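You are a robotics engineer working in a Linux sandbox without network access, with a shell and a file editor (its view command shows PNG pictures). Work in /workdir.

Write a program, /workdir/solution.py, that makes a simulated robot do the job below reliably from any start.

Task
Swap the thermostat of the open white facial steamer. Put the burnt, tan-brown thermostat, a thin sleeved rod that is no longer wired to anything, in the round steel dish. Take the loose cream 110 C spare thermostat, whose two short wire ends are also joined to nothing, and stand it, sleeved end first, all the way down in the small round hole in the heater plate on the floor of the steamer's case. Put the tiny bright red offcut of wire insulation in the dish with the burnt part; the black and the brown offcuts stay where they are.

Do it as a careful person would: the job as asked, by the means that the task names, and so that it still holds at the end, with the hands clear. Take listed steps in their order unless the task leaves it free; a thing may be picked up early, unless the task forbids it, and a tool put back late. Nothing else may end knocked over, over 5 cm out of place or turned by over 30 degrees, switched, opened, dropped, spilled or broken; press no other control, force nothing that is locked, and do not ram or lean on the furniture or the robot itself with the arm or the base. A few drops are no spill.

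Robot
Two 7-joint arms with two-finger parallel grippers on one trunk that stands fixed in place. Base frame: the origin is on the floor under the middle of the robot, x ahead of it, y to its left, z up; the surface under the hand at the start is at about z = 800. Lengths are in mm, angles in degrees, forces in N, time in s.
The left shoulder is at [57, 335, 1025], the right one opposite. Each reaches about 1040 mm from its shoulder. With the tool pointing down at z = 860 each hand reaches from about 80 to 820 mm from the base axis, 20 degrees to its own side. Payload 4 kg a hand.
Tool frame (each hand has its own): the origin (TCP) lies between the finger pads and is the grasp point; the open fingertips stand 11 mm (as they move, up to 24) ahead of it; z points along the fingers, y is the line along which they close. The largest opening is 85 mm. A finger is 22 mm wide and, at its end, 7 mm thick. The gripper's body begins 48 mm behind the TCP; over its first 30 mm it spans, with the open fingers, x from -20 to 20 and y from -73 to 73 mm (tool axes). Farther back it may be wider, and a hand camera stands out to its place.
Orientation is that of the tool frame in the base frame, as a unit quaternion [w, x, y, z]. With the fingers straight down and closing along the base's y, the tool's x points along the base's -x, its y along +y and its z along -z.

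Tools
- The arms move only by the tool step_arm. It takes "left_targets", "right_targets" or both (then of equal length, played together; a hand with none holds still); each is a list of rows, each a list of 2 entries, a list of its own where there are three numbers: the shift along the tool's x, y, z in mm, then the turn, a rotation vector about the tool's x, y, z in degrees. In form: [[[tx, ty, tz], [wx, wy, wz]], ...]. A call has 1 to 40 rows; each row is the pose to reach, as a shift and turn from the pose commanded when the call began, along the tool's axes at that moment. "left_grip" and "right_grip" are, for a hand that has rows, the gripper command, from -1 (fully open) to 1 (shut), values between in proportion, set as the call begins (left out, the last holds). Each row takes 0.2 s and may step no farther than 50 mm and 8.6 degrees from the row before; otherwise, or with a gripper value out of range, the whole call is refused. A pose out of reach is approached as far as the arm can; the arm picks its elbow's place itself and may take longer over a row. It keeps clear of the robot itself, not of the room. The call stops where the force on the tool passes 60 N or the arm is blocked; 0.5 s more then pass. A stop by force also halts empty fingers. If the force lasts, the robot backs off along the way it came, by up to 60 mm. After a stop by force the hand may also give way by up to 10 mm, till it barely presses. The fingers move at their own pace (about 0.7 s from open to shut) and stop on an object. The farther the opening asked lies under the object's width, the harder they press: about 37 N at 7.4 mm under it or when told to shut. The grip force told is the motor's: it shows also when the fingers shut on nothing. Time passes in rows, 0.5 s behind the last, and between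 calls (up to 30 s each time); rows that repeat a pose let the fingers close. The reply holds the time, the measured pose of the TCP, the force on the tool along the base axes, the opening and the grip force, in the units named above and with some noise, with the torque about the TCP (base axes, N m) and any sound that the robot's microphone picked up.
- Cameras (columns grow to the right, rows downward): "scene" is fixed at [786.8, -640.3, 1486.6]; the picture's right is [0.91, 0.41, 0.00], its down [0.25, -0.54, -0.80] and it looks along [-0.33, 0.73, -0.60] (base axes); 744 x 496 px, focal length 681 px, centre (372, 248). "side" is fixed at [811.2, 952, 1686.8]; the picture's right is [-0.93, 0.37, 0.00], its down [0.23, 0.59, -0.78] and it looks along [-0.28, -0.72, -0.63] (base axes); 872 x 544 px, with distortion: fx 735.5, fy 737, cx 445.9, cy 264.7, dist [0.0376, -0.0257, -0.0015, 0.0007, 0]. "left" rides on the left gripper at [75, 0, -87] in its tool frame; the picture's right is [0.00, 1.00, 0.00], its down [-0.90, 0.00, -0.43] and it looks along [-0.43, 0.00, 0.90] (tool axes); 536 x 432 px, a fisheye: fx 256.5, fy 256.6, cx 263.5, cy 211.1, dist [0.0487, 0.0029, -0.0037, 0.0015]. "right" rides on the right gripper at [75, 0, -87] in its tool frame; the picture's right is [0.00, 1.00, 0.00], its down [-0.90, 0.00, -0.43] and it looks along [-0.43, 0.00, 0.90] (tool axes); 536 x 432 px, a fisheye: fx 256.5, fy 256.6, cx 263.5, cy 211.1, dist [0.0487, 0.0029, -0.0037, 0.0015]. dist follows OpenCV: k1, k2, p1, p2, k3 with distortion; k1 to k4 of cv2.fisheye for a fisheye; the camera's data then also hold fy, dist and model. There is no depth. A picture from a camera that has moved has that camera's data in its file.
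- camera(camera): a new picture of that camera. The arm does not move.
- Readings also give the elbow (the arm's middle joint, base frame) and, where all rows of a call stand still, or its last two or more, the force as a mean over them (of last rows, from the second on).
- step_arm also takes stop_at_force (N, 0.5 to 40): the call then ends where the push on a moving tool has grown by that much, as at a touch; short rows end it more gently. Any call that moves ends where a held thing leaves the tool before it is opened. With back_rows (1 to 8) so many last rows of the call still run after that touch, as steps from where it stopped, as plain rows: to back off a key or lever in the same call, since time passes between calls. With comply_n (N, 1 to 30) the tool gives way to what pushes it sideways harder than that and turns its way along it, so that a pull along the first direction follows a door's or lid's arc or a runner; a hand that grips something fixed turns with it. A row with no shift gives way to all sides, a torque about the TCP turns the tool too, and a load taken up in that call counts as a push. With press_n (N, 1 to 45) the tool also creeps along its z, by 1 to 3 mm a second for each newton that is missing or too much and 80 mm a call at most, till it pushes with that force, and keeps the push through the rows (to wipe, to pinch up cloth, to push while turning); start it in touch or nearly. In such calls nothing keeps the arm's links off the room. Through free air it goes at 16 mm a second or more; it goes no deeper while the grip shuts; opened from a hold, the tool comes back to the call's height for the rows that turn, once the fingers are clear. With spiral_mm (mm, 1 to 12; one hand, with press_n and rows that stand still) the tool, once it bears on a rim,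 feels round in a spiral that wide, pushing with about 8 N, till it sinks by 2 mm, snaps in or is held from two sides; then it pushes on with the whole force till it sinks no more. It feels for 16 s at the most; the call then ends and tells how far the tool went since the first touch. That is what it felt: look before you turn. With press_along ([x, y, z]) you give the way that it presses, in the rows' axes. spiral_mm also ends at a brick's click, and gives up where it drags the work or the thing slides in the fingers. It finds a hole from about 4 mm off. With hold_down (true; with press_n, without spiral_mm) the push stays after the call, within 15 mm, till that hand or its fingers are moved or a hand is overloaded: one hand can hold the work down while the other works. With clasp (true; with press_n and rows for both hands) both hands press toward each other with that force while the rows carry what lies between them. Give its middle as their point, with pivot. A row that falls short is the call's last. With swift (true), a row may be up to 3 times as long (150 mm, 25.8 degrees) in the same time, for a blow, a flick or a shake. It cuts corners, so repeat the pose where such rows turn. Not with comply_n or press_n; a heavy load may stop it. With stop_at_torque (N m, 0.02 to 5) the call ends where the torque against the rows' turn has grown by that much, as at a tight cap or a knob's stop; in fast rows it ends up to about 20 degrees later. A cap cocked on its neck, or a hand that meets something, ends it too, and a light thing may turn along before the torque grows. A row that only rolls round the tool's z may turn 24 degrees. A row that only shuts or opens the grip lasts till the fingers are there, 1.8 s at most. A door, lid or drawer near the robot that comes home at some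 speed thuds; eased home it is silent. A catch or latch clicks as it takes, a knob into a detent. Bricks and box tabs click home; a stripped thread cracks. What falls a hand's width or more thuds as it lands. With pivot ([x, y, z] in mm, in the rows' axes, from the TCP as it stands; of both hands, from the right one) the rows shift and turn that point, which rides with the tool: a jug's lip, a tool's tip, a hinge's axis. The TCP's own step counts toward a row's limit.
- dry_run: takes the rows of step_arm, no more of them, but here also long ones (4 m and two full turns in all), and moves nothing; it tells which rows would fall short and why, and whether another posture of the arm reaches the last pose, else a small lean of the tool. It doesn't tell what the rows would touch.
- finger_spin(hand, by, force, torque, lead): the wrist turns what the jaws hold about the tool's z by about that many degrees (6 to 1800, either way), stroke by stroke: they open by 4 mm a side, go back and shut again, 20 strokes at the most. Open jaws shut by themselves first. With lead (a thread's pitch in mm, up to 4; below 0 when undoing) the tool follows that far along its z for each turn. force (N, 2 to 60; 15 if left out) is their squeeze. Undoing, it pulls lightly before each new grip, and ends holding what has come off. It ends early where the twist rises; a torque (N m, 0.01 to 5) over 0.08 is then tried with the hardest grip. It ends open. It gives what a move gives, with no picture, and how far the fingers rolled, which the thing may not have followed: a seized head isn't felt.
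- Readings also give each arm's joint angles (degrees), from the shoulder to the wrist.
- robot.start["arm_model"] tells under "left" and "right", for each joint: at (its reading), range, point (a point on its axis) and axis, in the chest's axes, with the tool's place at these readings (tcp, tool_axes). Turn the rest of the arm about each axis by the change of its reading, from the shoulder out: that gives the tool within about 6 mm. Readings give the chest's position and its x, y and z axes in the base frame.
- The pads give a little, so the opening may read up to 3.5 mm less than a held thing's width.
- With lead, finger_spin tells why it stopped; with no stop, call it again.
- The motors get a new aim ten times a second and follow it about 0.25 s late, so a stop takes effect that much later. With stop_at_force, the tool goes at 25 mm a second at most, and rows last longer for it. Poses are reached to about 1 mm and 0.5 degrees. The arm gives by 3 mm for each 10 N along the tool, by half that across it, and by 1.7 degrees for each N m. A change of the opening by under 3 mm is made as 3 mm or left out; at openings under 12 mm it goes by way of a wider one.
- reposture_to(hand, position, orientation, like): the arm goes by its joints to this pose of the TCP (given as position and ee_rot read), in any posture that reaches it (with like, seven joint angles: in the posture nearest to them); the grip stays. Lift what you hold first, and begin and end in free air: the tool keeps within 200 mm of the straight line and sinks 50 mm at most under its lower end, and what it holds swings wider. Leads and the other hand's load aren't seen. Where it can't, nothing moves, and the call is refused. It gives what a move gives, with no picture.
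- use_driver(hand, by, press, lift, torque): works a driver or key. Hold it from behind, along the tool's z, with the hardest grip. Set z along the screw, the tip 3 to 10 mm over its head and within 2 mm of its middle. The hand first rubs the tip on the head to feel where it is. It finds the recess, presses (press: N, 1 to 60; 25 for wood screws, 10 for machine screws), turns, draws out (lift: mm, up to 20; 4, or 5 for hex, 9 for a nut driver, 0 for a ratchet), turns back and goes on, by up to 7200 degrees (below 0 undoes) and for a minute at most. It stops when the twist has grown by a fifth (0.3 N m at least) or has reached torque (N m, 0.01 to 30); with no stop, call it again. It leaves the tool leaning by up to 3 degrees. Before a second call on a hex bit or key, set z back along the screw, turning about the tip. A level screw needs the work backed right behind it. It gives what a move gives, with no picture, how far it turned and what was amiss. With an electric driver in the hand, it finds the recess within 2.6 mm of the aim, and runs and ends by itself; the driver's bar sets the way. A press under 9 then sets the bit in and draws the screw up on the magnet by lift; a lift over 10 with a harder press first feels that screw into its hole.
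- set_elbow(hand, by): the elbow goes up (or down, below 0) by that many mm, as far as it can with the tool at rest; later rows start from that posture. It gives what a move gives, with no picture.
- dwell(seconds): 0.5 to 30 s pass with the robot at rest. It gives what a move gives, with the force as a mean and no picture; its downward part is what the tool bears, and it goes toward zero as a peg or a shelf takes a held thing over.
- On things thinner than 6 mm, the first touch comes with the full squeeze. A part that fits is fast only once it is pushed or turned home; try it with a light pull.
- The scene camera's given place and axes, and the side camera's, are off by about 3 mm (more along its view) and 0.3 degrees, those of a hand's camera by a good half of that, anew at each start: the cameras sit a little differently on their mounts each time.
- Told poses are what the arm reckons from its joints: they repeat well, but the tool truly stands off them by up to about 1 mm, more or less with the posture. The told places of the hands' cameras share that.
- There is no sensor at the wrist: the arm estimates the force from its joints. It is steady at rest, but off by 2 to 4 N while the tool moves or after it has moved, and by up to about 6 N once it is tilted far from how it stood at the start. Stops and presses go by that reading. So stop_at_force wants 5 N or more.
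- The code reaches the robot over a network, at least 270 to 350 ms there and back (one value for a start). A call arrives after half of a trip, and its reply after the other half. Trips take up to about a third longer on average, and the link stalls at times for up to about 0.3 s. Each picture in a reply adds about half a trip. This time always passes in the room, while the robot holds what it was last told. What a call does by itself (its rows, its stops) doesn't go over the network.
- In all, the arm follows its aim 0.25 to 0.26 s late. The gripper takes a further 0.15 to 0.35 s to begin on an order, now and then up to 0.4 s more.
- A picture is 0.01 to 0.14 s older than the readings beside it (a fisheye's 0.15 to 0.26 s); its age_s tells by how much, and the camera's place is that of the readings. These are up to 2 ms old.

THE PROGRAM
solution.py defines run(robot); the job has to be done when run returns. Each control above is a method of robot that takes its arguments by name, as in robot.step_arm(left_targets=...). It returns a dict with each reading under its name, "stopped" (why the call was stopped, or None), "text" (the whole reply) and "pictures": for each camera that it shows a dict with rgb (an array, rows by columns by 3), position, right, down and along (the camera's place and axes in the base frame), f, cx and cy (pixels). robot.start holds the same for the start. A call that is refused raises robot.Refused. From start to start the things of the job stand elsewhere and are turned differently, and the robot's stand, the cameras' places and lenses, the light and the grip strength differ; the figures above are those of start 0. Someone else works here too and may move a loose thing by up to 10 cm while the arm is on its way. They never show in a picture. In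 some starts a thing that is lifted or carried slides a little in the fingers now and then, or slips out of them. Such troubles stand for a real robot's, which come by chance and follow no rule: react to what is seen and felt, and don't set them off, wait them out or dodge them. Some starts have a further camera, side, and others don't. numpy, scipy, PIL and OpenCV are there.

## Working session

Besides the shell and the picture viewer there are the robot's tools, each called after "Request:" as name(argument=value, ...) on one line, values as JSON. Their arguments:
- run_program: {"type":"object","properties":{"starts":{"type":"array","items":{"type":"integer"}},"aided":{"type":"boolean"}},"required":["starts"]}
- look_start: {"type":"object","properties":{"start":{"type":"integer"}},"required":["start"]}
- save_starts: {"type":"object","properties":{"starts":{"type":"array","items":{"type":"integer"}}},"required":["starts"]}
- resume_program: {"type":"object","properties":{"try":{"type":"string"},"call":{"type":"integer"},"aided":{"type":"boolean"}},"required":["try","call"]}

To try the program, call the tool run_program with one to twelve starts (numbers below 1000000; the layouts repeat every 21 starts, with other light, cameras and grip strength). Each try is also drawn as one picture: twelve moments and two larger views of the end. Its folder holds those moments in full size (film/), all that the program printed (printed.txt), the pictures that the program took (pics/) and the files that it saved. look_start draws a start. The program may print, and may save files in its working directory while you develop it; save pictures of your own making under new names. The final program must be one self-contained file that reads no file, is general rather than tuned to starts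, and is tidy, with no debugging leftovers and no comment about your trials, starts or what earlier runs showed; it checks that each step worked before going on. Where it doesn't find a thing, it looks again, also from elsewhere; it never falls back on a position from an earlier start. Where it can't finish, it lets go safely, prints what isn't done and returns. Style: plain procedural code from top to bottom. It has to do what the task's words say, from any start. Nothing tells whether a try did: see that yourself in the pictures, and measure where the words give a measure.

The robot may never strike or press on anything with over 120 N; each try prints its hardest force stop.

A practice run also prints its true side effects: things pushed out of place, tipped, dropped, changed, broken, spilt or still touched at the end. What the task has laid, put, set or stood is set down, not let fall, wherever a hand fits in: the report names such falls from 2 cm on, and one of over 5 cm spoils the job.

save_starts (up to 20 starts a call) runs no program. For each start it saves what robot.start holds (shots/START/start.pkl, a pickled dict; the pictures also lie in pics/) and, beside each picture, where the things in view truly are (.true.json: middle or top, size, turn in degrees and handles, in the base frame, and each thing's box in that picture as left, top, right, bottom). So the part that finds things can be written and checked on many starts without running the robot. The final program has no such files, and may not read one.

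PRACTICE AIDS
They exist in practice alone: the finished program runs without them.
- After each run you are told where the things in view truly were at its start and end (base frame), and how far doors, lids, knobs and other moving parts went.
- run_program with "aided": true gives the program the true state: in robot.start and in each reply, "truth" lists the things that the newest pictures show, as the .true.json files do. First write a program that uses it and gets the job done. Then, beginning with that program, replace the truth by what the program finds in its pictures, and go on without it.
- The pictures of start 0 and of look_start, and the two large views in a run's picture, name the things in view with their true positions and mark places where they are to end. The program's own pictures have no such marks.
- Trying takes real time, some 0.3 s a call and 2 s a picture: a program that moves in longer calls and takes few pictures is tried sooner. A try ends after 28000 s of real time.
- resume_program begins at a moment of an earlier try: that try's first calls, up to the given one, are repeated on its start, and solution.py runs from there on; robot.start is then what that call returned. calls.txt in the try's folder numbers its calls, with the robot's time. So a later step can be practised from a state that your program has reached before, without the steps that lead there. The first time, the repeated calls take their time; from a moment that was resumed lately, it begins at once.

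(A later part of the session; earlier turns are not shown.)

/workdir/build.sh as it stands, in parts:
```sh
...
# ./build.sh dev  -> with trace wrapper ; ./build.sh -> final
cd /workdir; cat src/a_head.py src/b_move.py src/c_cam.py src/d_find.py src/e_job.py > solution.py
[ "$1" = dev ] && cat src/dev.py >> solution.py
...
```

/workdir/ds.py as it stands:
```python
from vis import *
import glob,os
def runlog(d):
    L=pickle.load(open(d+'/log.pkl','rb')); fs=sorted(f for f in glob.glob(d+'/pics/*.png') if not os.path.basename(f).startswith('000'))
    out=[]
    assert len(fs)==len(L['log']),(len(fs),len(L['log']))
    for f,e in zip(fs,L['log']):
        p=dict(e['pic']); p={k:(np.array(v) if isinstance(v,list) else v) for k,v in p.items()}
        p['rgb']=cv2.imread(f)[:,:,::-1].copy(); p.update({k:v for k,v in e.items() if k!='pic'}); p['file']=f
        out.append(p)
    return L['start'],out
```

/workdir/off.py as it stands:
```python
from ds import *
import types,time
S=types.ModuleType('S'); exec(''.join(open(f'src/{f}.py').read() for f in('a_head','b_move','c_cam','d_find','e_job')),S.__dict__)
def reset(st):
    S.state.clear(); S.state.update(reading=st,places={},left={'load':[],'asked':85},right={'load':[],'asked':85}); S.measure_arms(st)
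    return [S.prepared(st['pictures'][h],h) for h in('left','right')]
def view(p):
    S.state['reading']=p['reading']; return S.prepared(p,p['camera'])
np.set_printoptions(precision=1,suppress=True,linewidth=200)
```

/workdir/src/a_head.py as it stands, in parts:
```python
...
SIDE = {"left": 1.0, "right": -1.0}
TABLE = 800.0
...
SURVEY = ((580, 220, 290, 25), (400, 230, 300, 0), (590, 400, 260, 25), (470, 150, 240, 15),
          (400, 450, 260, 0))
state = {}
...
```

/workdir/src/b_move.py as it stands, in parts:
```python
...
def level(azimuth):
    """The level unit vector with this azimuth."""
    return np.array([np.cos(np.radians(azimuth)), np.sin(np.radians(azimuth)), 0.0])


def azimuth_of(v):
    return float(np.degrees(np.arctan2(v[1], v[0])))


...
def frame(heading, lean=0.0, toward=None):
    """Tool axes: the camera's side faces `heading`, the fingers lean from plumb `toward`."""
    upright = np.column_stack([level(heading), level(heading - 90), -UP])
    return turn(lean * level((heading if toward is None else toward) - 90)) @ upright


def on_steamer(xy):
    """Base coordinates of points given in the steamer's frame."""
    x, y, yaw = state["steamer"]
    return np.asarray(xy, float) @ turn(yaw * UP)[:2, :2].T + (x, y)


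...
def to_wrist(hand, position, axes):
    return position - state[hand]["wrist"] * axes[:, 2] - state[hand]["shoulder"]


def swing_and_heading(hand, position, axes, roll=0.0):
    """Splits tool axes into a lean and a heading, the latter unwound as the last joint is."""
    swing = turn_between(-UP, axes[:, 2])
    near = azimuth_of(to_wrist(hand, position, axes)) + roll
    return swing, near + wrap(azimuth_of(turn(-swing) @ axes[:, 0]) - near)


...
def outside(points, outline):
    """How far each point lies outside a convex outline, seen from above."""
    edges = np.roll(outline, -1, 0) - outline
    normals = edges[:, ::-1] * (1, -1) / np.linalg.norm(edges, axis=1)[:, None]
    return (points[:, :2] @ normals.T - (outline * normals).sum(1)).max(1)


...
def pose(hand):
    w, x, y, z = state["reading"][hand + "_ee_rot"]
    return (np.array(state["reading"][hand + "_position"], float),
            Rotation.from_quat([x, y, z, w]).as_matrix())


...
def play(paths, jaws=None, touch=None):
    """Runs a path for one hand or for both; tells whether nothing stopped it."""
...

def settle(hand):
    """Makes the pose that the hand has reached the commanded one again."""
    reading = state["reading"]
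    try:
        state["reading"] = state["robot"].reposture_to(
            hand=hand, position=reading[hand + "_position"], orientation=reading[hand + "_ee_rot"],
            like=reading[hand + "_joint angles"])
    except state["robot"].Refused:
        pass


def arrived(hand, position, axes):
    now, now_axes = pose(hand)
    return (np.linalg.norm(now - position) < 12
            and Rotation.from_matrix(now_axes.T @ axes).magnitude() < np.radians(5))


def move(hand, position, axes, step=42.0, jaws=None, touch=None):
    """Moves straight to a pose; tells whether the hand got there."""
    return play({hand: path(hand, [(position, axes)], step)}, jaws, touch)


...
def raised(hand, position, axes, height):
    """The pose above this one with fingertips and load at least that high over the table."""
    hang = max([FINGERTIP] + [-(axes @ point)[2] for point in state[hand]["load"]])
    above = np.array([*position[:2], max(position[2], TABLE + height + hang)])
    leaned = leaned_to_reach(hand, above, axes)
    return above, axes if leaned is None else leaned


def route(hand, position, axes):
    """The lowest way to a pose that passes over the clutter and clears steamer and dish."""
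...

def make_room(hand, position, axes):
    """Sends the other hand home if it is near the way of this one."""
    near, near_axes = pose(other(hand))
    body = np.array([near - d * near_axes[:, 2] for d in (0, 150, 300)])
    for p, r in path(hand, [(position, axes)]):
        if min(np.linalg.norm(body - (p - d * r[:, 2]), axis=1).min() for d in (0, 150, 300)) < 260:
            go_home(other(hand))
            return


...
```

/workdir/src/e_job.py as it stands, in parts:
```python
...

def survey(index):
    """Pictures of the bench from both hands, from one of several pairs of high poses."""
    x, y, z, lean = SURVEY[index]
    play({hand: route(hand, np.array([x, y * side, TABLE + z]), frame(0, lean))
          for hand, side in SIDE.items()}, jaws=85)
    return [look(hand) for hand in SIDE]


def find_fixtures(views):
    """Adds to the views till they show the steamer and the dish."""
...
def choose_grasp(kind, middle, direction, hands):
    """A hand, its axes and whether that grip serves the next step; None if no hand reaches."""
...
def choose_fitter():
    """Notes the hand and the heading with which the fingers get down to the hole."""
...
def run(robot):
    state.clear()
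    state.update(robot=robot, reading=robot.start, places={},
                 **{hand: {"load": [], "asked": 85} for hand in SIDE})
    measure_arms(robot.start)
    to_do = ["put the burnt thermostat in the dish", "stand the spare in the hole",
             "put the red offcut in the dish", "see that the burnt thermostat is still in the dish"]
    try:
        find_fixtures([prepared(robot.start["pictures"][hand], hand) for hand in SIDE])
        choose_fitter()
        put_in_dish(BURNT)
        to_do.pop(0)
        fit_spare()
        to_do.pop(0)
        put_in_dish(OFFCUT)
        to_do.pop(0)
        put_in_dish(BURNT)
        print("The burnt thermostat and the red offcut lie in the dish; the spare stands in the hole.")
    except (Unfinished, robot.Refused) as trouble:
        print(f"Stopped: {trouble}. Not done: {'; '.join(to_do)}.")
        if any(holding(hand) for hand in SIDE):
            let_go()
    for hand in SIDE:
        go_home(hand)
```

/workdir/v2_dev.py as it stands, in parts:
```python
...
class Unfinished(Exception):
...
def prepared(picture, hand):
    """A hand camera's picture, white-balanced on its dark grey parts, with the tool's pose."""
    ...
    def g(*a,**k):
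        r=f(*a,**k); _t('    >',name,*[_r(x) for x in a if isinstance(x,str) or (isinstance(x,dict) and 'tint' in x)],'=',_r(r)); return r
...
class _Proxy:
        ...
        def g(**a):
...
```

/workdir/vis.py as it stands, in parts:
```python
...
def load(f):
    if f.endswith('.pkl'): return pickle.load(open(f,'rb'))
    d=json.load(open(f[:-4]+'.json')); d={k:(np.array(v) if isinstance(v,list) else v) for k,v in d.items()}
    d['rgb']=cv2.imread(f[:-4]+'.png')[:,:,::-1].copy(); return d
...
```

```bash
cd /workdir; python3 tr.py runs/016_start{424,121,20,222}; sed -n 14,70p runs/016_start424/trace.txt | cut -c1-260
```

```text
== runs/016_start424
SURVEY | f0.74 | f0.81 | f-0.0 | burnt@779,223(-1.0,-0.0) | burnt@774,222(-1.0,-0.0) | [12]!move<lift<pinch L[772.4, 221.7, 869.0] o=6.9 Fz=0.5 ['left hand out of reach, approached as far as the arm can: row 2 (row 2: joint 1 at its end'] | pinch left burnt = True | [14]!travel<carry_to_dish<put_in_dish L[771.5, 222.1, 880.3] o=6.9 Fz=0.6 ['left hand out of reach, approached as far as the arm can: row 1 (row 1: joint 1 | f-0.0 | f0.81 | f0.74 | burnt@328,415(-1.0,-0.2) | carry_to_dish left = True | f-0.0 | spare@481,-172(0.0,-1.0) | [29]!travel<take<fit_spare L[430.1, 36.1, 882.8] o=24.1 Fz=0.3 ['left hand out of reach, approached as far as the arm can: row 11 (row 11: joint 1 at its e | f-0.0 | spare@481,-172(0.0,-1.0) | [35]!travel<take<fit_spare L[477.9, 36.1, 933.9] o=24.1 Fz=0.9 ['left hand out of reach, approached as far as the arm can: row 13 (row 13: joint 1 at its e | f-0.0 | spare@481,-172(0.0,-1.0) | [40]!travel<take<fit_spare L[478.5, 35.4, 933.7] o=24.1 Fz=1.1 ['left hand out of reach, approached as far as the arm can: row 1 (row 1: joint 1 at its end | f-0.0 | spare@481,-171(-0.0,-1.0) | [45]!travel<take<fit_spare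 L[480.0, 35.4, 933.7] o=24.1 Fz=0.7 ['left hand out of reach, approached as far as the arm can: row 1 (row 1: joint 1 at its end | f-0.0 | spare@481,-171(0.0,-1.0) | [50]!travel<take<fit_spare L[481.6, 35.7, 933.7] o=24.1 Fz=0.5 ['left hand out of reach, approached as far as the arm can: row 1 (row 1: joint 1 at its end | f-0.0 | spare@481,-172(0.0,-1.0) | [55]!travel<take<fit_spare L[483.5, 35.6, 933.8] o=24.1 Fz=1.0 ['left hand out of reach, approached as far as the arm can: row 1 (row 1: joint 1 at its end | f-0.0 | spare@481,-172(-0.0,-1.0) | [60]!travel<take<fit_spare L[484.1, 34.9, 934.1] o=24.1 Fz=0.3 ['left hand out of reach, approached as far as the arm can: row 1 (row 1: joint 1 at its end | f-0.0 | spare@481,-171(0.0,-1.0) | [65]!travel<take<fit_spare L[485.2, 34.7, 934.0] o=24.1 Fz=0.1 ['left hand out of reach, approached as far as the arm can: row 1 (row 1: joint 1 at its end | f-0.0 | spare@481,-172(-0.0,-1.0) | [70]!travel<take<fit_spare L[485.8, 33.9, 933.7] o=24.1 Fz=0.2 ['left hand out of reach, approached as far as the arm can: row 1 (row 1: joint 1 at its end | f-0.0 | spare@481,-172(0.0,-1.0) | [75]!travel<take<fit_spare L[486.9, 34.0, 933.5] o=24.1 Fz=1.5 ['left hand out of reach, approached as far as the arm can: row 1 (row 1: joint 1 at its end
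== runs/016_start121
SURVEY | f0.79 | f0.81 | f-0.0 | burnt@732,220(-1.0,0.0) | burnt@727,220(-1.0,0.0) | pinch left burnt = True | f0.68 | burnt@339,389(-1.0,0.0) | carry_to_dish left = True | f0.0 | spare@432,-173(0.0,-1.0) | [23]!travel<take<fit_spare L[399.5, 36.3, 882.4] o=24.1 Fz=-1.1 ['left hand out of reach, approached as far as the arm can: row 10 (row 10: joint 1 at its  | f-0.0 | spare@432,-173(0.0,-1.0) | [28]!travel<take<fit_spare L[401.0, 35.8, 882.9] o=24.1 Fz=-1.6 ['left hand out of reach, approached as far as the arm can: row 1 (row 1: joint 1 at its en | f-0.0 | spare@431,-173(0.0,-1.0) | [33]!travel<take<fit_spare L[402.5, 35.0, 882.8] o=24.1 Fz=-3.5 ['left hand out of reach, approached as far as the arm can: row 1 (row 1: joint 1 at its en | f-0.0 | spare@432,-174(0.0,-1.0) | spare@430,-173(0.0,-1.0) | pinch left spare = True | pass_spare left right = True | tip[-11.0,1.5,72.8] | tip[-11.3,1.8,72.7] | feel_into_hole right = 33.88 | hole_filled = True | insert_spare right = True | f0.16 | offcut@452,-51(-1.0,0.0) | offcut@451,-51(-1.0,0.0) | pinch left offcut = True | f0.73 | offcut@332,347(-1.0,-0.0) | carry_to_dish left = True | f0.81 | burnt@340,390(-1.0,-0.0)
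== runs/016_start20
SURVEY | f0.63 | f0.81 | f-0.0 | burnt@776,221(-1.0,0.0) | burnt@775,221(-1.0,0.0) | pinch left burnt = True | f0.72 | f0.79 | burnt@333,344(-0.9,0.5) | carry_to_dish left = True | f0.03 | spare@480,-171(0.0,-1.0) | spare@481,-172(-0.0,-1.0) | pinch left spare = True | pass_spare left right = True | tip[-12.5,-0.5,72.4] | tip[-12.7,-0.3,72.4] | feel_into_hole right = 33.48 | hole_filled = True | insert_spare right = True | f0.26 | offcut@499,-49(-1.0,-0.0) | offcut@499,-51(-1.0,-0.0) | pinch right offcut = True | f0.71 | offcut@310,305(-1.0,-0.0) | carry_to_dish right = True | f0.89 | burnt@331,343(-0.9,0.5)
== runs/016_start222
SURVEY | f0.72 | f0.76 | f0.12 | burnt@777,223(-1.0,-0.0) | burnt@775,222(-1.0,-0.0) | pinch left burnt = True | f0.82 | burnt@328,38(-1.0,-0.0) | carry_to_dish left = True | f0.81 | spare@481,-169(0.0,-1.0) | spare@481,-171(0.0,-1.0) | pinch left spare = True | pass_spare left right = True | tip[-11.7,-1.5,72.6] | tip[-11.5,-1.5,72.7] | feel_into_hole right = 35.08 | hole_filled = True | insert_spare right = True | f0.82 | offcut@500,-46(-1.0,0.0) | offcut@498,-48(-1.0,0.0) | pinch right offcut = True | f0.63 | offcut@327,-4(-1.0,0.0) | carry_to_dish right = True | f0.81 | burnt@329,40(-1.0,-0.0)
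[9] t=18.6 move<lower<pinch L[773.2, 221.1, 838.2] o=24.4 Fz=1.9 
[10] t=21.3 move<lower<pinch L[772.7, 221.3, 829.5] o=24.8 Fz=2.8 ['TOUCH']
    > lower left = True
[11] t=22.9 set_jaws<pinch<take L[772.8, 221.2, 829.8] o=6.9 Fz=2.5 
[12] t=24.4 move<lift<pinch L[772.4, 221.7, 869.0] o=6.9 Fz=0.5 ['left hand out of reach, approached as far as the arm can: row 2 (row 2: joint 1 at its end']
[13] t=25.5 settle<move<lift L[772.4, 221.8, 869.0] o=6.9 Fz=0.9 
    > pinch left burnt thermostat = True
[14] t=26.6 travel<carry_to_dish<put_in_dish L[771.5, 222.1, 880.3] o=6.9 Fz=0.6 ['left hand out of reach, approached as far as the arm can: row 1 (row 1: joint 1 at its end']
[15] t=27.7 settle<travel<carry_to_dish L[770.3, 222.2, 880.2] o=6.9 Fz=0.7 
[16] cam#4 left look<carry_to_dish<put_in_dish
    > fit_outline = ([146.9, 211.6, 0.0],-0.0)
[17] t=32.6 travel<look_at<carry_to_dish L[253.8, 378.0, 988.5] o=6.9 Fz=0.7 
[18] cam#5 left look<look_at<carry_to_dish
    > fit_outline = ([330.7, 398.8, 0.2],0.81)
[19] t=34.8 travel<carry_to_dish<put_in_dish L[301.1, 411.1, 882.9] o=6.9 Fz=1.2 
[20] cam#6 left look<carry_to_dish<put_in_dish
    > fit_outline = ([332.6, 394.4, 3.3],0.74)
[21] t=38.1 move<lower<set_down L[327.1, 413.8, 851.9] o=6.9 Fz=0.3 
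[22] t=40.6 move<lower<set_down L[326.0, 414.0, 838.6] o=6.9 Fz=0.8 ['TOUCH']
    > lower left = True
[23] t=42.1 set_jaws<set_down<carry_to_dish L[326.0, 414.1, 838.6] o=24.1 Fz=1.1 
[24] t=43.5 move<lift<set_down L[325.8, 413.9, 883.3] o=24.1 Fz=0.6 
[25] cam#7 left look<carry_to_dish<put_in_dish
    > spot burnt thermostat = ([327.6, 415.3, 818.0],[-1.0, -0.2, 0.0])
    > carry_to_dish left = True
[26] t=46.9 travel<look_at<inspect R[377.7, -209.6, 974.3] o=23.8 Fz=1.6 
[27] cam#8 right look<look_at<inspect
    > fit_outline = ([140.6, 202.4, 0.0],-0.0)
    > spot spare thermostat = ([481.4, -171.6, 805.5],[0.0, -1.0, -0.0])
[28] t=50.1 go_home<make_room<travel R[471.1, -500.0, 1060.9] o=23.8 Fz=0.0 
[29] t=53.6 travel<take<fit_spare L[430.1, 36.1, 882.8] o=24.1 Fz=0.3 ['left hand out of reach, approached as far as the arm can: row 11 (row 11: joint 1 at its e']
[30] t=54.6 settle<travel<take L[431.5, 36.5, 883.1] o=24.1 Fz=0.6 
[31] t=58.2 go_home<make_room<travel L[468.6, 500.8, 1059.2] o=24.1 Fz=0.7 
[32] t=61.0 travel<look_at<inspect R[378.0, -210.6, 973.3] o=23.8 Fz=0.5 
[33] cam#9 right look<look_at<inspect
    > fit_outline = ([140.6, 202.4, 0.0],-0.0)
    > spot spare thermostat = ([481.1, -171.8, 805.5],[0.0, -1.0, -0.0])
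[34] t=64.2 go_home<make_room<travel R[471.7, -500.1, 1060.7] o=23.8 Fz=0.9 
[35] t=67.7 travel<take<fit_spare L[477.9, 36.1, 933.9] o=24.1 Fz=0.9 ['left hand out of reach, approached as far as the arm can: row 13 (row 13: joint 1 at its e']
[36] t=68.8 settle<travel<take L[478.1, 35.9, 934.0] o=24.1 Fz=-0.2 
[37] t=71.5 travel<look_at<inspect R[378.7, -210.2, 975.6] o=23.8 Fz=1.1 
[38] cam#10 right look<look_at<inspect
    > fit_outline = ([140.6, 202.4, 0.0],-0.0)
    > spot spare thermostat = ([480.9, -171.5, 805.5],[0.0, -1.0, -0.0])
[39] t=74.8 go_home<make_room<travel R[470.1, -500.5, 1058.9] o=23.8 Fz=1.2 
[40] t=75.8 travel<take<fit_spare L[478.5, 35.4, 933.7] o=24.1 Fz=1.1 ['left hand out of reach, approached as far as the arm can: row 1 (row 1: joint 1 at its end']
[41] t=76.9 settle<travel<take L[478.6, 35.5, 933.9] o=24.1 Fz=1.0 
[42] t=79.5 travel<look_at<inspect R[378.1, -210.8, 973.3] o=23.8 Fz=1.5 
[43] cam#11 right look<look_at<inspect
    > fit_outline = ([140.6, 202.4, 0.0],-0.0)
    > spot spare thermostat = ([480.7, -171.3, 805.5],[-0.0, -1.0, -0.0])
[44] t=82.7 go_home<make_room<travel R[469.9, -500.1, 1059.9] o=23.8 Fz=1.0 
[45] t=83.8 travel<take<fit_spare L[480.0, 35.4, 933.7] o=24.1 Fz=0.7 ['left hand out of reach, approached as far as the arm can: row 1 (row 1: joint 1 at its end']
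[46] t=84.8 settle<travel<take L[480.9, 36.3, 933.5] o=24.1 Fz=0.7 
[47] t=87.6 travel<look_at<inspect R[376.5, -210.3, 974.4] o=23.8 Fz=1.0 
[48] cam#12 right look<look_at<inspect
    > fit_outline = ([140.6, 202.4, 0.0],-0.0)
```

```bash
cd /workdir && cat kin.py; python3 - <<'E'
import pickle,numpy as np,glob
np.set_printoptions(precision=0,suppress=True,linewidth=200)
L=pickle.load(open('runs/016_start424/log.pkl','rb')); st=L['start']
for h in('left','right'):
    m=st['arm_model'][h]; print(h,{k:np.round(v,2).tolist() for k,v in m.items()})
for d in ('016_start424','016_start121','016_start626'):
    L=pickle.load(open(f'runs/{d}/log.pkl','rb')); st=L['start']; print(d,st['left_joint angles'],st['right_joint angles'],st['left_position'],st['left_elbow'])
    for e in L['log'][:12]:
        r=e['reading']; print('  ',e['n'],e['who'][5:25].ljust(20),np.array(r['left_position']),np.array(r['left_joint angles']),np.array(r['left_elbow']),'|',np.array(r['right_joint angles']))
print()
for d in sorted(glob.glob('shots/*/start.pkl')):
    st=pickle.load(open(d,'rb')); print(d[6:8],np.array(st['left_position']),np.array(st['left_joint angles']),np.array(st['right_position']),np.array(st['right_joint angles']))
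E
grep -h "out of reach" runs/016_start424/calls.txt | head -3
```

```text
import numpy as np, pickle
from scipy.spatial.transform import Rotation as Rot
from scipy.optimize import least_squares
st=pickle.load(open('/workdir/shots/0/start.pkl','rb'))
AM=st['arm_model']; CH=np.array(st['chest position'])
def rodr(a,t):
    K=np.array([[0,-a[2],a[1]],[a[2],0,-a[0]],[-a[1],a[0],0]])
    return np.eye(3)+np.sin(t)*K+(1-np.cos(t))*K@K
def fk(h,q,pts=False):
    m=AM[h]; R=np.eye(3); t=np.zeros(3); P=[]
    for i in range(7):
        a=np.array(m['axis'][i]); a/=np.linalg.norm(a); p=np.array(m['point'][i])
        P.append(R@p+t+CH)
        Ri=rodr(a,np.radians(q[i]-m['at'][i]))
        t=t+R@(p-Ri@p); R=R@Ri
    out=R@np.array(m['tcp'])+t+CH, R@np.array(m['tool_axes']).T
    return out+(np.array(P),) if pts else out
def ik(h,p,R,q0,w=0.002):
    rg=np.array(AM[h]['range']); q0=np.clip(q0,rg[:,0]+1,rg[:,1]-1)
    def f(q):
        a,B=fk(h,q)
        return np.r_[a-p,200*Rot.from_matrix(B.T@R).as_rotvec(),w*(q-q0)]
    s=least_squares(f,q0,bounds=(rg[:,0],rg[:,1]))
    return s.x,np.linalg.norm(s.fun[:6])
def frame(lean,laz,xaz):
    """tool z leans by `lean` toward azimuth laz; tool x (camera side) points to azimuth xaz"""
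    R=Rot.from_euler('z',xaz-180,degrees=True).as_matrix()@np.diag([-1.,1,-1])
    ax=np.array([np.sin(np.radians(laz)),-np.cos(np.radians(laz)),0])
    return Rot.from_rotvec(ax*np.radians(lean)).as_matrix()@R
if __name__=='__main__':
    print(fk('right',[25.8, 39.2, -11.0, 84.9, 8.4, 56.9, 141.0]))
    print(fk('left',[8.3, 77.0, -46.1, 2.5, 45.8, 101.2, 169.9]))
    print(frame(25,0,0).round(2))
    for lean in (0,5,10,15,20,25):
      for z in (865,930,980):
        for xaz in (0,-90):
            q,e=ik('right',np.array([723,-40,z]),frame(lean,0,xaz),np.array([25,45,-10,50,8,70,0.]))
            print(lean,z,xaz,q.round(0),round(e,1))Traceback (most recent call last):
  File "<stdin>", line 5, in <module>
    return _wrapfunc(a, 'round', decimals=decimals, out=out)
    return _wrapit(obj, method, *args, **kwds)
    result = getattr(arr, method)(*args, **kwds)
numpy._core._exceptions._UFuncOutputCastingError: Cannot cast ufunc 'multiply' output from dtype('float64') to dtype('bool') with casting rule 'same_kind'
```

```bash
cd /workdir && cat > t10.py <<'E'
import pickle,numpy as np,glob
np.set_printoptions(precision=0,suppress=True,linewidth=200)
L=pickle.load(open('runs/016_start424/log.pkl','rb')); st=L['start']
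for h in('left','right'):
    m=st['arm_model'][h]; print(h,m)
for d in ('016_start424','016_start121','016_start626'):
    L=pickle.load(open(f'runs/{d}/log.pkl','rb')); st=L['start']; print(d,st['left_joint angles'],st['right_joint angles'],st['left_position'],st['left_elbow'])
    for e in L['log'][:11]:
        r=e['reading']; print('  ',e['n'],e['who'][5:25].ljust(20),np.array(r['left_position']),np.array(r['left_joint angles']),np.array(r['left_elbow']),'|',np.array(r['right_joint angles']))
print()
for d in sorted(glob.glob('shots/*/start.pkl')):
    st=pickle.load(open(d,'rb')); print(d[6:8],np.array(st['left_position']),np.array(st['left_joint angles']),np.array(st['right_position']),np.array(st['right_joint angles']))
E
python3 t10.py; grep -h "out of reach" runs/016_start424/calls.txt | head -3
```

```text
left {'at': [128.82, -40.12, 83.82, 93.16, 39.9, 91.57, 134.34], 'range': [[-175.0, 175.0], [-126.0, 126.0], [-175.0, 175.0], [2.0, 145.0], [-175.0, 175.0], [-117.0, 117.0], [-175.0, 175.0]], 'point': [[60.0, 330.0, -128.4], [64.2, 326.6, 0.0], [154.1, 428.3, 160.9], [235.6, 530.6, 325.8], [377.8, 378.4, 335.5], [451.8, 302.6, 338.4], [451.7, 302.7, 171.0]], 'axis': [[0.0, 0.0, -1.0], [0.7792, -0.6268, 0.0], [0.404, 0.5021, 0.7647], [0.5604, 0.5249, -0.6407], [0.6996, -0.714, 0.0271], [0.7142, 0.6999, 0.0008], [0.0003, 0.0008, -1.0]], 'slides': [False, False, False, False, False, False, False], 'tcp': [451.8, 302.8, 28.9], 'tool_axes': [[-1.0, -0.0013, -0.0003], [-0.0013, 1.0, 0.0008], [0.0003, 0.0008, -1.0]]}
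right {'at': [14.09, 21.35, -25.78, 72.34, 9.14, 88.29, 141.4], 'range': [[-175.0, 175.0], [-126.0, 126.0], [-175.0, 175.0], [2.0, 145.0], [-175.0, 175.0], [-117.0, 117.0], [-175.0, 175.0]], 'point': [[60.0, -330.0, -128.4], [61.3, -335.2, 0.0], [137.2, -322.7, 195.9], [207.6, -299.2, 392.9], [366.5, -164.3, 387.7], [449.1, -98.1, 384.5], [449.1, -98.0, 217.0]], 'axis': [[0.0, 0.0, 1.0], [-0.2435, 0.9699, 0.0], [-0.3532, -0.0887, -0.9314], [-0.6122, 0.7747, 0.1584], [-0.7813, -0.6235, 0.0299], [-0.6238, 0.7816, -0.0004], [-0.0002, 0.0004, 1.0]], 'slides': [False, False, False, False, False, False, False], 'tcp': [449.1, -98.1, 75.0], 'tool_axes': [[-1.0, 0.0002, -0.0002], [0.0002, 1.0, -0.0004], [0.0002, -0.0004, -1.0]]}
016_start424 [128.8, -40.1, 83.8, 93.2, 39.9, 91.6, 134.3] [14.1, 21.4, -25.8, 72.3, 9.1, 88.3, 141.4] [451.8, 302.8, 1053.8] [236.0, 531.1, 1351.0]
   3 survey<find_fixtures [ 580.  220. 1090.] [158. -17. 133.  90.  25.  57. -30.] [ 174.  360. 1429.] | [ 22.  13.   8.  89.   5.  54. -17.]
   4 survey<find_fixtures [ 580.  220. 1090.] [158. -17. 133.  90.  25.  57. -30.] [ 174.  360. 1429.] | [ 22.  13.   8.  89.   5.  54. -17.]
   6 look_at<inspect      [671. 239. 975.] [161. -37. 136.  82.  34.  53. -22.] [ 303.  397. 1362.] | [ 22.  13.   8.  89.   5.  54. -17.]
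   8 take<put_in_dish     [768. 224. 883.] [175. -73. 107.  30.  69.  93. -24.] [ 461.  350. 1151.] | [ 22.  13.   8.  89.   5.  54. -17.]
   16 carry_to_dish<put_in [770. 222. 880.] [176. -76.  96.  28.  80.  96. -24.] [ 467.  349. 1131.] | [ 22.  13.   8.  89.   5.  54. -17.]
   18 look_at<carry_to_dis [254. 378. 988.] [ 99. -55.  36. 135.  39.  93. -86.] [ 118.  667. 1270.] | [ 22.  13.   8.  89.   5.  54. -17.]
   20 carry_to_dish<put_in [301. 411. 883.] [106. -69.  62. 139.  60.  91. -84.] [ 178.  703. 1180.] | [ 22.  13.   8.  89.   5.  54. -17.]
   25 carry_to_dish<put_in [326. 414. 883.] [108. -70.  65. 135.  62.  92. -81.] [ 190.  702. 1173.] | [ 22.  13.   8.  89.   5.  54. -17.]
   27 look_at<inspect      [326. 414. 883.] [108. -70.  65. 135.  62.  92. -81.] [ 190.  702. 1173.] | [ 23.  -3.   2. 128.  -0.  35.   0.]
   33 look_at<inspect      [ 469.  500. 1059.] [112. -51.  79.  84.  51. 102. -23.] [ 188.  625. 1296.] | [ 21.  -3.   1. 128.   0.  35.  -0.]
   38 look_at<inspect      [478.  36. 934.] [175. -61.  92.  85.  61.  90. -16.] [ 425.  348. 1233.] | [ 23.  -3.   3. 128.   0.  35.  -0.]
016_start121 [125.4, -30.1, 71.6, 85.9, 29.3, 102.6, 130.6] [12.8, 19.7, -24.8, 73.0, 8.1, 88.9, 143.4] [382.4, 255.8, 1154.4] [187.1, 492.1, 1391.9]
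   3 survey<find_fixtures [ 580.  221. 1090.] [157. -16. 133.  90.  25.  56. -30.] [ 172.  360. 1430.] | [ 22.  13.   8.  89.   5.  54. -17.]
   4 survey<find_fixtures [ 580.  221. 1090.] [157. -16. 133.  90.  25.  56. -30.] [ 172.  360. 1430.] | [ 22.  13.   8.  89.   5.  54. -17.]
   6 look_at<inspect      [623. 238. 974.] [158. -31. 135.  92.  32.  48. -23.] [ 266.  396. 1386.] | [ 22.  13.   8.  89.   5.  54. -16.]
   8 take<put_in_dish     [724. 220. 884.] [176. -64. 136.  41.  39.  85. -22.] [ 435.  343. 1216.] | [ 22.  13.   8.  89.   5.  54. -17.]
   14 carry_to_dish<put_in [305. 390. 881.] [105. -17. 111. 136.  26.  40. -13.] [ 105.  443. 1428.] | [ 22.  13.   8.  89.   5.  54. -17.]
   19 carry_to_dish<put_in [338. 390. 883.] [112. -22. 115. 131.  29.  44. -18.] [ 131.  463. 1418.] | [ 22.  13.   8.  89.   5.  54. -17.]
   21 look_at<inspect      [338. 390. 883.] [112. -22. 115. 131.  29.  44. -18.] [ 131.  463. 1418.] | [ 25. -11.   1. 134.   1.  36.  -1.]
   26 look_at<inspect      [399.  36. 882.] [175. -62.  93. 102.  63.  82. -37.] [ 427.  348. 1230.] | [ 25. -10.   2. 134.   1.  36.  -1.]
   31 look_at<inspect      [402.  36. 883.] [175. -61.  94. 101.  62.  81. -36.] [ 423.  347. 1237.] | [ 26. -10.   3. 134.   1.  37.  -1.]
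   36 look_at<inspect      [402.  35. 883.] [ 77.  39.  57. 101. -37.  61.  51.] [ 131.   69. 1347.] | [ 27. -10.   4. 134.   2.  37.  -2.]
   39 take<fit_spare       [ 432. -156.  883.] [ 72.  54.  46.  63. -37.  77.  59.] [ 173.    5. 1268.] | [  2.  21.  37.  82. -13.  82.  35.]
016_start626 [-24.1, 21.0, -47.9, 82.3, 15.4, 83.6, 156.5] [5.6, 19.5, -32.6, 77.8, 10.4, 85.7, 142.5] [474.3, 265.5, 1076.6] [189.9, 397.0, 1418.7]
   3 survey<find_fixtures [ 579.  220. 1090.] [  6.  14. -12.  88.  13.  55. -23.] [ 158.  325. 1434.] | [ 17.  13.   1.  88.   8.  54. -18.]
   4 survey<find_fixtures [ 579.  220. 1090.] [  6.  14. -12.  88.  13.  55. -23.] [ 158.  325. 1434.] | [ 17.  13.   1.  88.   8.  54. -18.]
   6 look_at<inspect      [672. 238. 974.] [  0.  33. -14.  80.  11.  48.  -8.] [ 286.  334. 1380.] | [ 17.  13.   1.  88.   8.  54. -18.]
   8 take<put_in_dish     [770. 220. 883.] [  7.  66.  -9.  25.   9.  86. -11.] [ 442.  286. 1196.] | [ 17.  13.   1.  88.   8.  54. -18.]
   14 carry_to_dish<put_in [328. 284. 882.] [ -0.   9. -12. 134.   5.  33. -15.] [ 123.  336. 1441.] | [ 17.  13.   1.  88.   8.  54. -18.]
   19 carry_to_dish<put_in [355. 280. 884.] [  0.  12. -11. 130.   5.  35. -15.] [ 143.  335. 1437.] | [ 17.  13.   1.  88.   8.  54. -18.]
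   21 look_at<inspect      [355. 280. 883.] [  0.  12. -11. 130.   5.  35. -15.] [ 144.  335. 1437.] | [ 16.  -4.  -4. 129.  -1.  35.   1.]
   24 take<fit_spare       [ 478. -158.  882.] [ 39.  57. -30.  50.  26.  78.  28.] [ 338.  115. 1256.] | [-9. 19. 20. 81. -6. 81. 29.]
   32 pass_spare<fit_spare [440. -55. 923.] [-16.  50. -65. 108.  17.  20.  48.] [ 365.  427. 1298.] | [ -3.  13.   2. 128. -70.  50.  52.]
   41 sight_hole<insert_sp [ 470.  500. 1061.] [-53.  25. -48.  80.  19.  83.   6.] [ 159.  474. 1408.] | [ 32.  52.  18.  42. -12.  73. -10.]
   43 sight_hole<insert_sp [ 470.  500. 1061.] [-53.  25. -48.  80.  19.  83.   6.] [ 159.  474. 1408.] | [ 32.  53.  18.  40. -11.  74. -11.]

0/ [ 410.  208. 1108.] [-33.  20. -73.  85.  19.  89. 140.] [ 442. -127. 1075.] [  1.  21. -39.  80.  13.  83. 140.]
1/ [ 492.  230. 1058.] [-22.  28. -57.  80.  23.  84. 146.] [ 433. -156. 1137.] [  1.  16. -34.  74.   9.  93. 147.]
10 [ 288.  594. 1122.] [ -54.    5.   -5.   88.    0.   88. -131.] [ 444. -115. 1131.] [ 12.  20. -27.  69.   9.  93. 143.]
11 [ 426.  172. 1104.] [ -2.  14. -33.  82.   8.  86. 149.] [ 345. -149. 1163.] [ 11.   4. -23.  81.   2.  95. 146.]
12 [ 315.  568. 1111.] [ -40.    5.    4.   90.   -0.   86. -136.] [ 437. -142. 1142.] [  6.  17. -31.  71.   9.  94. 146.]
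13 [ 473.  267. 1059.] [-27.  23. -53.  85.  18.  81. 154.] [ 433. -154. 1081.] [ -4.  18. -41.  83.  12.  83. 143.]
14 [ 415.  198. 1155.] [-13.  13. -44.  76.   9.  95. 151.] [ 491. -232. 1067.] [-25.  30. -64.  79.  27.  87. 143.]
15 [ 414.  200. 1157.] [  3.  10. -22.  76.   4.  95. 156.] [ 412. -206. 1102.] [-29.  17. -65.  86.  16.  86. 144.]
16 [ 415.  198. 1098.] [ -6.  11. -33.  86.   6.  84. 153.] [ 443. -122. 1075.] [  6.  20. -32.  80.  11.  83. 142.]
17 [ 415.  199. 1074.] [-11.  13. -39.  90.   8.  80. 151.] [ 429. -165. 1076.] [-12.  19. -49.  85.  14.  83. 142.]
18 [ 420.  188. 1143.] [-10.  14. -42.  76.   9.  93. 149.] [ 472. -269. 1058.] [-38.  42. -91.  85.  42.  94. 131.]
19 [ 324.  560. 1145.] [ -22.    5.   22.   84.   -2.   92. -136.] [ 425. -176. 1100.] [-15.  18. -53.  82.  14.  87. 143.]
2/ [ 415.  196. 1074.] [ -3.  12. -30.  90.   6.  80. 153.] [ 439. -135. 1106.] [  5.  18. -32.  76.  10.  88. 144.]
20 [ 406.  214. 1083.] [-33.  18. -69.  90.  17.  84. 143.] [ 443. -123. 1096.] [  7.  20. -31.  76.  10.  87. 142.]
3/ [ 482.  250. 1073.] [ -5.  18. -22.  82.   7.  82. 163.] [ 364.  -95. 1152.] [ 36.  10.  -2.  76.   0.  94. 142.]
4/ [ 417.  194. 1077.] [-23.  18. -59.  88.  15.  82. 143.] [ 452.  -86. 1078.] [ 19.  22. -20.  74.   8.  85. 142.]
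5/ [ 411.  207. 1142.] [ -4.  10. -28.  80.   4.  92. 156.] [ 434. -153. 1085.] [ -5.  18. -42.  82.  12.  84. 143.]
6/ [ 419.  189. 1125.] [ -3.  12. -31.  80.   6.  89. 152.] [ 448. -104. 1125.] [ 16.  20. -22.  69.   7.  92. 144.]
7/ [ 309.  575. 1128.] [ -34.    4.   11.   87.   -1.   89. -134.] [ 345. -150. 1162.] [ 10.   4. -25.  81.   2.  95. 146.]
8/ [ 420.  187. 1095.] [ -3.  12. -31.  85.   7.  84. 152.] [ 480. -256. 1083.] [-32.  30. -71.  80.  28.  90. 144.]
9/ [ 408.  213. 1118.] [ -0.   8. -22.  85.   3.  87. 158.] [ 361. -108. 1147.] [ 34.   8.  -3.  79.   0.  93. 143.]
```

Request:
save_starts(starts=[1000,1001,1002,1003,1004,1005,1006,1007,1008,1009,1010,1011,1012,1013,1014,1015,1016,1017,1018,1019])

```text
shots/1000: start.pkl, pics/000_scene.true.json, pics/000_right.true.json, pics/000_left.true.json, pics/000_side.true.json
shots/1001: start.pkl, pics/000_scene.true.json, pics/000_right.true.json, pics/000_left.true.json, pics/000_side.true.json
shots/1002: start.pkl, pics/000_scene.true.json, pics/000_right.true.json, pics/000_left.true.json, pics/000_side.true.json
shots/1003: start.pkl, pics/000_scene.true.json, pics/000_right.true.json, pics/000_left.true.json, pics/000_side.true.json
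shots/1004: start.pkl, pics/000_scene.true.json, pics/000_right.true.json, pics/000_left.true.json, pics/000_side.true.json
shots/1005: start.pkl, pics/000_scene.true.json, pics/000_right.true.json, pics/000_left.true.json, pics/000_side.true.json
shots/1006: start.pkl, pics/000_scene.true.json, pics/000_right.true.json, pics/000_left.true.json, pics/000_side.true.json
shots/1007: start.pkl, pics/000_scene.true.json, pics/000_right.true.json, pics/000_left.true.json, pics/000_side.true.json
shots/1008: start.pkl, pics/000_scene.true.json, pics/000_right.true.json, pics/000_left.true.json, pics/000_side.true.json
shots/1009: start.pkl, pics/000_scene.true.json, pics/000_right.true.json, pics/000_left.true.json, pics/000_side.true.json
shots/1010: start.pkl, pics/000_scene.true.json, pics/000_right.true.json, pics/000_left.true.json, pics/000_side.true.json
shots/1011: start.pkl, pics/000_scene.true.json, pics/000_right.true.json, pics/000_left.true.json, pics/000_side.true.json
shots/1012: start.pkl, pics/000_scene.true.json, pics/000_right.true.json, pics/000_left.true.json, pics/000_side.true.json
shots/1013: start.pkl, pics/000_scene.true.json, pics/000_right.true.json, pics/000_left.true.json, pics/000_side.true.json
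shots/1014: start.pkl, pics/000_scene.true.json, pics/000_right.true.json, pics/000_left.true.json, pics/000_side.true.json
shots/1015: start.pkl, pics/000_scene.true.json, pics/000_right.true.json, pics/000_left.true.json, pics/000_side.true.json
shots/1016: start.pkl, pics/000_scene.true.json, pics/000_right.true.json, pics/000_left.true.json, pics/000_side.true.json
shots/1017: start.pkl, pics/000_scene.true.json, pics/000_right.true.json, pics/000_left.true.json, pics/000_side.true.json
shots/1018: start.pkl, pics/000_scene.true.json, pics/000_right.true.json, pics/000_left.true.json, pics/000_side.true.json
shots/1019: start.pkl, pics/000_scene.true.json, pics/000_right.true.json, pics/000_left.true.json, pics/000_side.true.json
```

```bash
cd /workdir; python3 - <<'E'
import pickle,numpy as np,glob
np.set_printoptions(precision=0,suppress=True,linewidth=200)
for d in sorted(glob.glob('shots/10??/start.pkl')):
    st=pickle.load(open(d,'rb')); print(d[6:10],np.array(st['left_position']),np.array(st['left_joint angles']),np.array(st['right_position']),np.array(st['right_joint angles']), np.round(st['left_ee_rot'],1).tolist(), st['left_opening'])
E
```

```text
1000 [ 492.  230. 1060.] [-17.  25. -46.  80.  18.  82. 151.] [ 359. -115. 1160.] [ 32.   8.  -4.  78.   1.  95. 144.] [-0.0, 0.0, 1.0, -0.0] 85.1
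1001 [ 391.  241. 1160.] [  5.   4. -11.  81.   1.  95. 164.] [ 434. -152. 1100.] [ -0.  17. -36.  80.  10.  86. 145.] [0.0, 0.0, 1.0, 0.0] 85.2
1002 [ 489.  238. 1056.] [ -5.  20. -25.  82.   8.  80. 160.] [ 433. -155. 1129.] [ -1.  17. -37.  75.  10.  92. 145.] [0.0, -0.0, 1.0, 0.0] 85.3
1003 [ 443.  315. 1066.] [126. -41.  80.  93.  40.  94. 135.] [ 437. -143. 1130.] [  3.  18. -33.  73.  10.  92. 145.] [0.0, 0.0, 1.0, 0.0] 85.2
1004 [ 293.  589. 1076.] [ -50.    6.   -2.   95.    0.   79. -132.] [ 426. -174. 1074.] [-15.  19. -52.  86.  15.  82. 142.] [0.0, 0.0, 1.0, 0.0] 85.1
1005 [ 442.  127. 1102.] [ 10.  18. -26.  76.   8.  88. 145.] [ 405. -217. 1129.] [-37.  21. -80.  83.  21.  93. 139.] [0.0, 0.0, 1.0, 0.0] 85.2
1006 [ 414.  199. 1075.] [-11.  13. -39.  90.   8.  80. 151.] [ 419. -188. 1126.] [-16.  16. -51.  80.  12.  91. 146.] [0.0, 0.0, 1.0, 0.0] 85.2
1007 [ 405.  218. 1141.] [ -5.   8. -27.  81.   4.  91. 158.] [ 427. -171. 1095.] [-12.  18. -49.  83.  13.  86. 144.] [0.0, 0.0, 1.0, 0.0] 85.1
1008 [ 306.  577. 1086.] [ -43.    5.    2.   94.   -0.   81. -135.] [ 425. -177. 1153.] [ -2.  14. -34.  73.   8.  95. 150.] [-0.0, -0.0, 1.0, 0.0] 85.2
1009 [ 439.  136. 1125.] [  5.  18. -33.  73.  10.  91. 144.] [ 407. -215. 1129.] [-36.  23. -82.  82.  23.  94. 137.] [0.0, 0.0, 1.0, 0.0] 85.1
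1010 [ 471.  271. 1087.] [-25.  20. -48.  81.  15.  85. 157.] [ 424. -178. 1078.] [-16.  18. -52.  86.  14.  83. 143.] [0.0, 0.0, 1.0, 0.0] 85.2
1011 [ 411.  205. 1136.] [-13.  11. -41.  80.   7.  91. 153.] [ 422. -183. 1154.] [ -5.  14. -36.  74.   8.  95. 150.] [0.0, 0.0, 1.0, 0.0] 85.2
1012 [ 416.  196. 1089.] [-24.  18. -60.  87.  15.  84. 144.] [ 450.  -96. 1058.] [ 14.  22. -25.  79.   9.  81. 141.] [0.0, 0.0, 1.0, 0.0] 85.2
1013 [ 293.  589. 1097.] [ -50.    5.   -2.   92.    0.   83. -132.] [ 428. -169. 1145.] [  5.  14. -25.  74.   6.  94. 151.] [0.0, 0.0, 1.0, 0.0] 85.3
1014 [ 293.  590. 1096.] [ -51.    5.   -2.   92.    0.   83. -132.] [ 347. -144. 1161.] [ 10.   5. -26.  81.   2.  95. 145.] [0.0, 0.0, 1.0, 0.0] 85.1
1015 [ 480.  255. 1068.] [-12.  19. -32.  83.  10.  81. 161.] [ 426. -173. 1116.] [ -3.  14. -35.  80.   8.  89. 149.] [0.0, 0.0, 1.0, -0.0] 85.2
1016 [ 503.  206. 1055.] [-18.  31. -57.  78.  25.  85. 143.] [ 425. -173. 1070.] [-13.  18. -49.  87.  14.  81. 143.] [0.0, 0.0, 1.0, 0.0] 85.2
1017 [ 453.  300. 1106.] [-43.  25. -74.  82.  24.  91. 151.] [ 364.  -94. 1146.] [ 36.  10.  -2.  77.   0.  93. 142.] [0.0, 0.0, 1.0, 0.0] 85.2
1018 [ 458.  294. 1097.] [  57.   22.   77.   86.  -22.   89. -161.] [ 445. -115. 1069.] [ 10.  20. -28.  80.   9.  82. 142.] [0.0, 0.0, 1.0, -0.0] 85.3
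1019 [ 475.  264. 1087.] [-24.  21. -48.  80.  16.  86. 156.] [ 438. -139. 1096.] [  2.  18. -35.  78.  10.  86. 143.] [0.0, 0.0, 1.0, 0.0] 85.1
```

```bash
cd /workdir && python3 - <<'E'
def sub(f,a,b):
    s=open(f).read(); assert s.count(a)==1,(f,a,s.count(a)); open(f,'w').write(s.replace(a,b))
s=open('src/b_move.py').read()
i=s.index('def settle'); j=s.index('def arrived')
s=s[:i]+'''def reposture(hand, position, axes, like):
    """Takes the arm by its joints to a pose, in the posture nearest to the angles `like`."""
    x, y, z, w = Rotation.from_matrix(axes).as_quat().tolist()
    try:
        state["reading"] = state["robot"].reposture_to(
            hand=hand, position=position.tolist(), orientation=[w, x, y, z], like=list(like))
    except state["robot"].Refused:
        pass


def settle(hand):
    """Makes the pose that the hand has reached the commanded one again."""
    reposture(hand, *pose(hand), state["reading"][hand + "_joint angles"])


def unwind(hand, position, axes):
    """Goes to a pose in free air with the elbow up and the joints far from their ends."""
    bearing = azimuth_of(to_wrist(hand, position, axes))
    roll = state[hand]["roll_sign"] * (swing_and_heading(hand, position, axes)[1] - bearing)
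    reposture(hand, position, axes, [-SIDE[hand] * bearing, 20, 0, 85, 0, 70, roll])


'''+s[j:]
open('src/b_move.py','w').write(s)
sub('src/b_move.py','''    make_room(hand, position, axes)
    return play({hand: route(hand, position, axes)}, jaws)
''','''    make_room(hand, position, axes)
    if not play({hand: route(hand, position, axes)}, jaws) and not state["reading"]["stopped"]:
        if move(hand, *raised(hand, *pose(hand), 230)):
            unwind(hand, *pose(hand))
            play({hand: route(hand, position, axes)}, jaws)
    return arrived(hand, position, axes)
''')
sub('src/e_job.py','''def survey(index):
    """Pictures of the bench from both hands, from one of several pairs of high poses."""
    x, y, z, lean = SURVEY[index]
    play({hand: route(hand, np.array([x, y * side, TABLE + z]), frame(0, lean))
          for hand, side in SIDE.items()}, jaws=85)
''','''def survey_pose(hand, index):
    x, y, z, lean = SURVEY[index]
    return np.array([x, y * SIDE[hand], TABLE + z]), frame(0, lean)


def survey(index):
    """Pictures of the bench from both hands, from one of several pairs of high poses."""
    play({hand: route(hand, *survey_pose(hand, index)) for hand in SIDE}, jaws=85)
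''')
sub('src/e_job.py','''        find_fixtures([prepared(robot.start["pictures"][hand], hand) for hand in SIDE])
''','''        first_views = [prepared(robot.start["pictures"][hand], hand) for hand in SIDE]
        for hand in SIDE:
            unwind(hand, *survey_pose(hand, 0))
        find_fixtures(first_views)
''')
E
cat > t11.py <<'E'
from off import *
st=pickle.load(open('shots/0/start.pkl','rb')); reset(st)
rng=np.random.default_rng(0)
for sx,sy in ((0,0),(-50,-50)):
  S.state['steamer']=np.array([695+sx,-57+sy,0.]); S.state['dish']=np.array([350.,250]); S.choose_fitter()
  for kind,p,yaw in ((S.BURNT,(777,220),0),(S.SPARE,(480,-172),-90),(S.OFFCUT,(500,-50),0)):
    for spin in (0,45,180):
        n=0;bad=[];srv=0;lean=0
        for k in range(120):
            a=rng.uniform(0,360); m=np.array([p[0]+sx,p[1]+sy,805.])+rng.uniform(30,100)*S.level(a); y=yaw+rng.uniform(-spin,spin)
            if S.outside(m[None],S.on_steamer(S.RIM))[0]<5: continue
            n+=1; g=S.choose_grasp(kind,m,S.level(y),S.SIDE)
            if g is None: bad.append((int(m[0]),int(m[1]),int(y)))
            else: srv+=g[2]; lean+=abs(g[1][2,0])>.01
        print(sx,kind['name'],spin,n,'none',len(bad),'serves',srv,'leaned',lean,bad[:7])
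E
python3 t11.py
```

```text
0 burnt thermostat 0 120 none 0 serves 120 leaned 73 []
0 burnt thermostat 45 120 none 0 serves 120 leaned 69 []
0 burnt thermostat 180 120 none 20 serves 100 leaned 52 [(828, 271, -82), (811, 297, -82), (873, 241, 114), (840, 282, -87), (778, 304, 92), (799, 187, 89), (871, 215, -75)]
0 spare thermostat 0 120 none 2 serves 109 leaned 21 [(554, -119, -90), (556, -139, -90)]
0 spare thermostat 45 120 none 3 serves 109 leaned 20 [(523, -97, -77), (568, -142, -83), (532, -102, -74)]
0 spare thermostat 180 120 none 4 serves 96 leaned 26 [(554, -130, -64), (567, -126, -230), (575, -151, -67), (565, -122, -235)]
0 red offcut 0 120 none 37 serves 83 leaned 18 [(556, -32, 0), (578, -105, 0), (561, -59, 0), (559, -62, 0), (593, -30, 0), (585, -52, 0), (543, -21, 0)]
0 red offcut 45 120 none 26 serves 94 leaned 20 [(552, -76, 3), (530, -36, 3), (584, -2, 12), (558, -64, 27), (548, -1, -26), (559, -44, 4), (534, -54, -14)]
0 red offcut 180 120 none 10 serves 110 leaned 30 [(536, -51, 9), (594, -70, -59), (557, -6, -22), (589, -72, -166), (565, -64, 25), (562, 1, -16), (550, -76, -10)]
-50 burnt thermostat 0 120 none 0 serves 120 leaned 53 []
-50 burnt thermostat 45 120 none 0 serves 120 leaned 35 []
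-50 burnt thermostat 180 120 none 4 serves 116 leaned 38 [(821, 151, -79), (782, 169, 87), (772, 165, -112), (757, 139, 77)]
-50 spare thermostat 0 120 none 4 serves 112 leaned 29 [(467, -133, -90), (496, -155, -90), (507, -167, -90), (504, -167, -90)]
-50 spare thermostat 45 120 none 4 serves 109 leaned 26 [(498, -194, -74), (510, -211, -62), (499, -197, -69), (511, -170, -55)]
-50 spare thermostat 180 120 none 1 serves 93 leaned 33 [(508, -221, -64)]
-50 red offcut 0 120 none 26 serves 94 leaned 11 [(491, -124, 0), (517, -161, 0), (487, -71, 0), (488, -100, 0), (495, -94, 0), (496, -71, 0), (488, -95, 0)]
-50 red offcut 45 120 none 27 serves 93 leaned 14 [(475, -75, -10), (480, -109, 17), (502, -95, 28), (477, -123, 11), (479, -104, 12), (488, -132, -1), (503, -38, -37)]
-50 red offcut 180 120 none 16 serves 104 leaned 30 [(497, -72, -30), (514, -109, 20), (527, -127, -114), (546, -108, -130), (525, -74, -145), (548, -82, -93), (520, -147, -137)]
```

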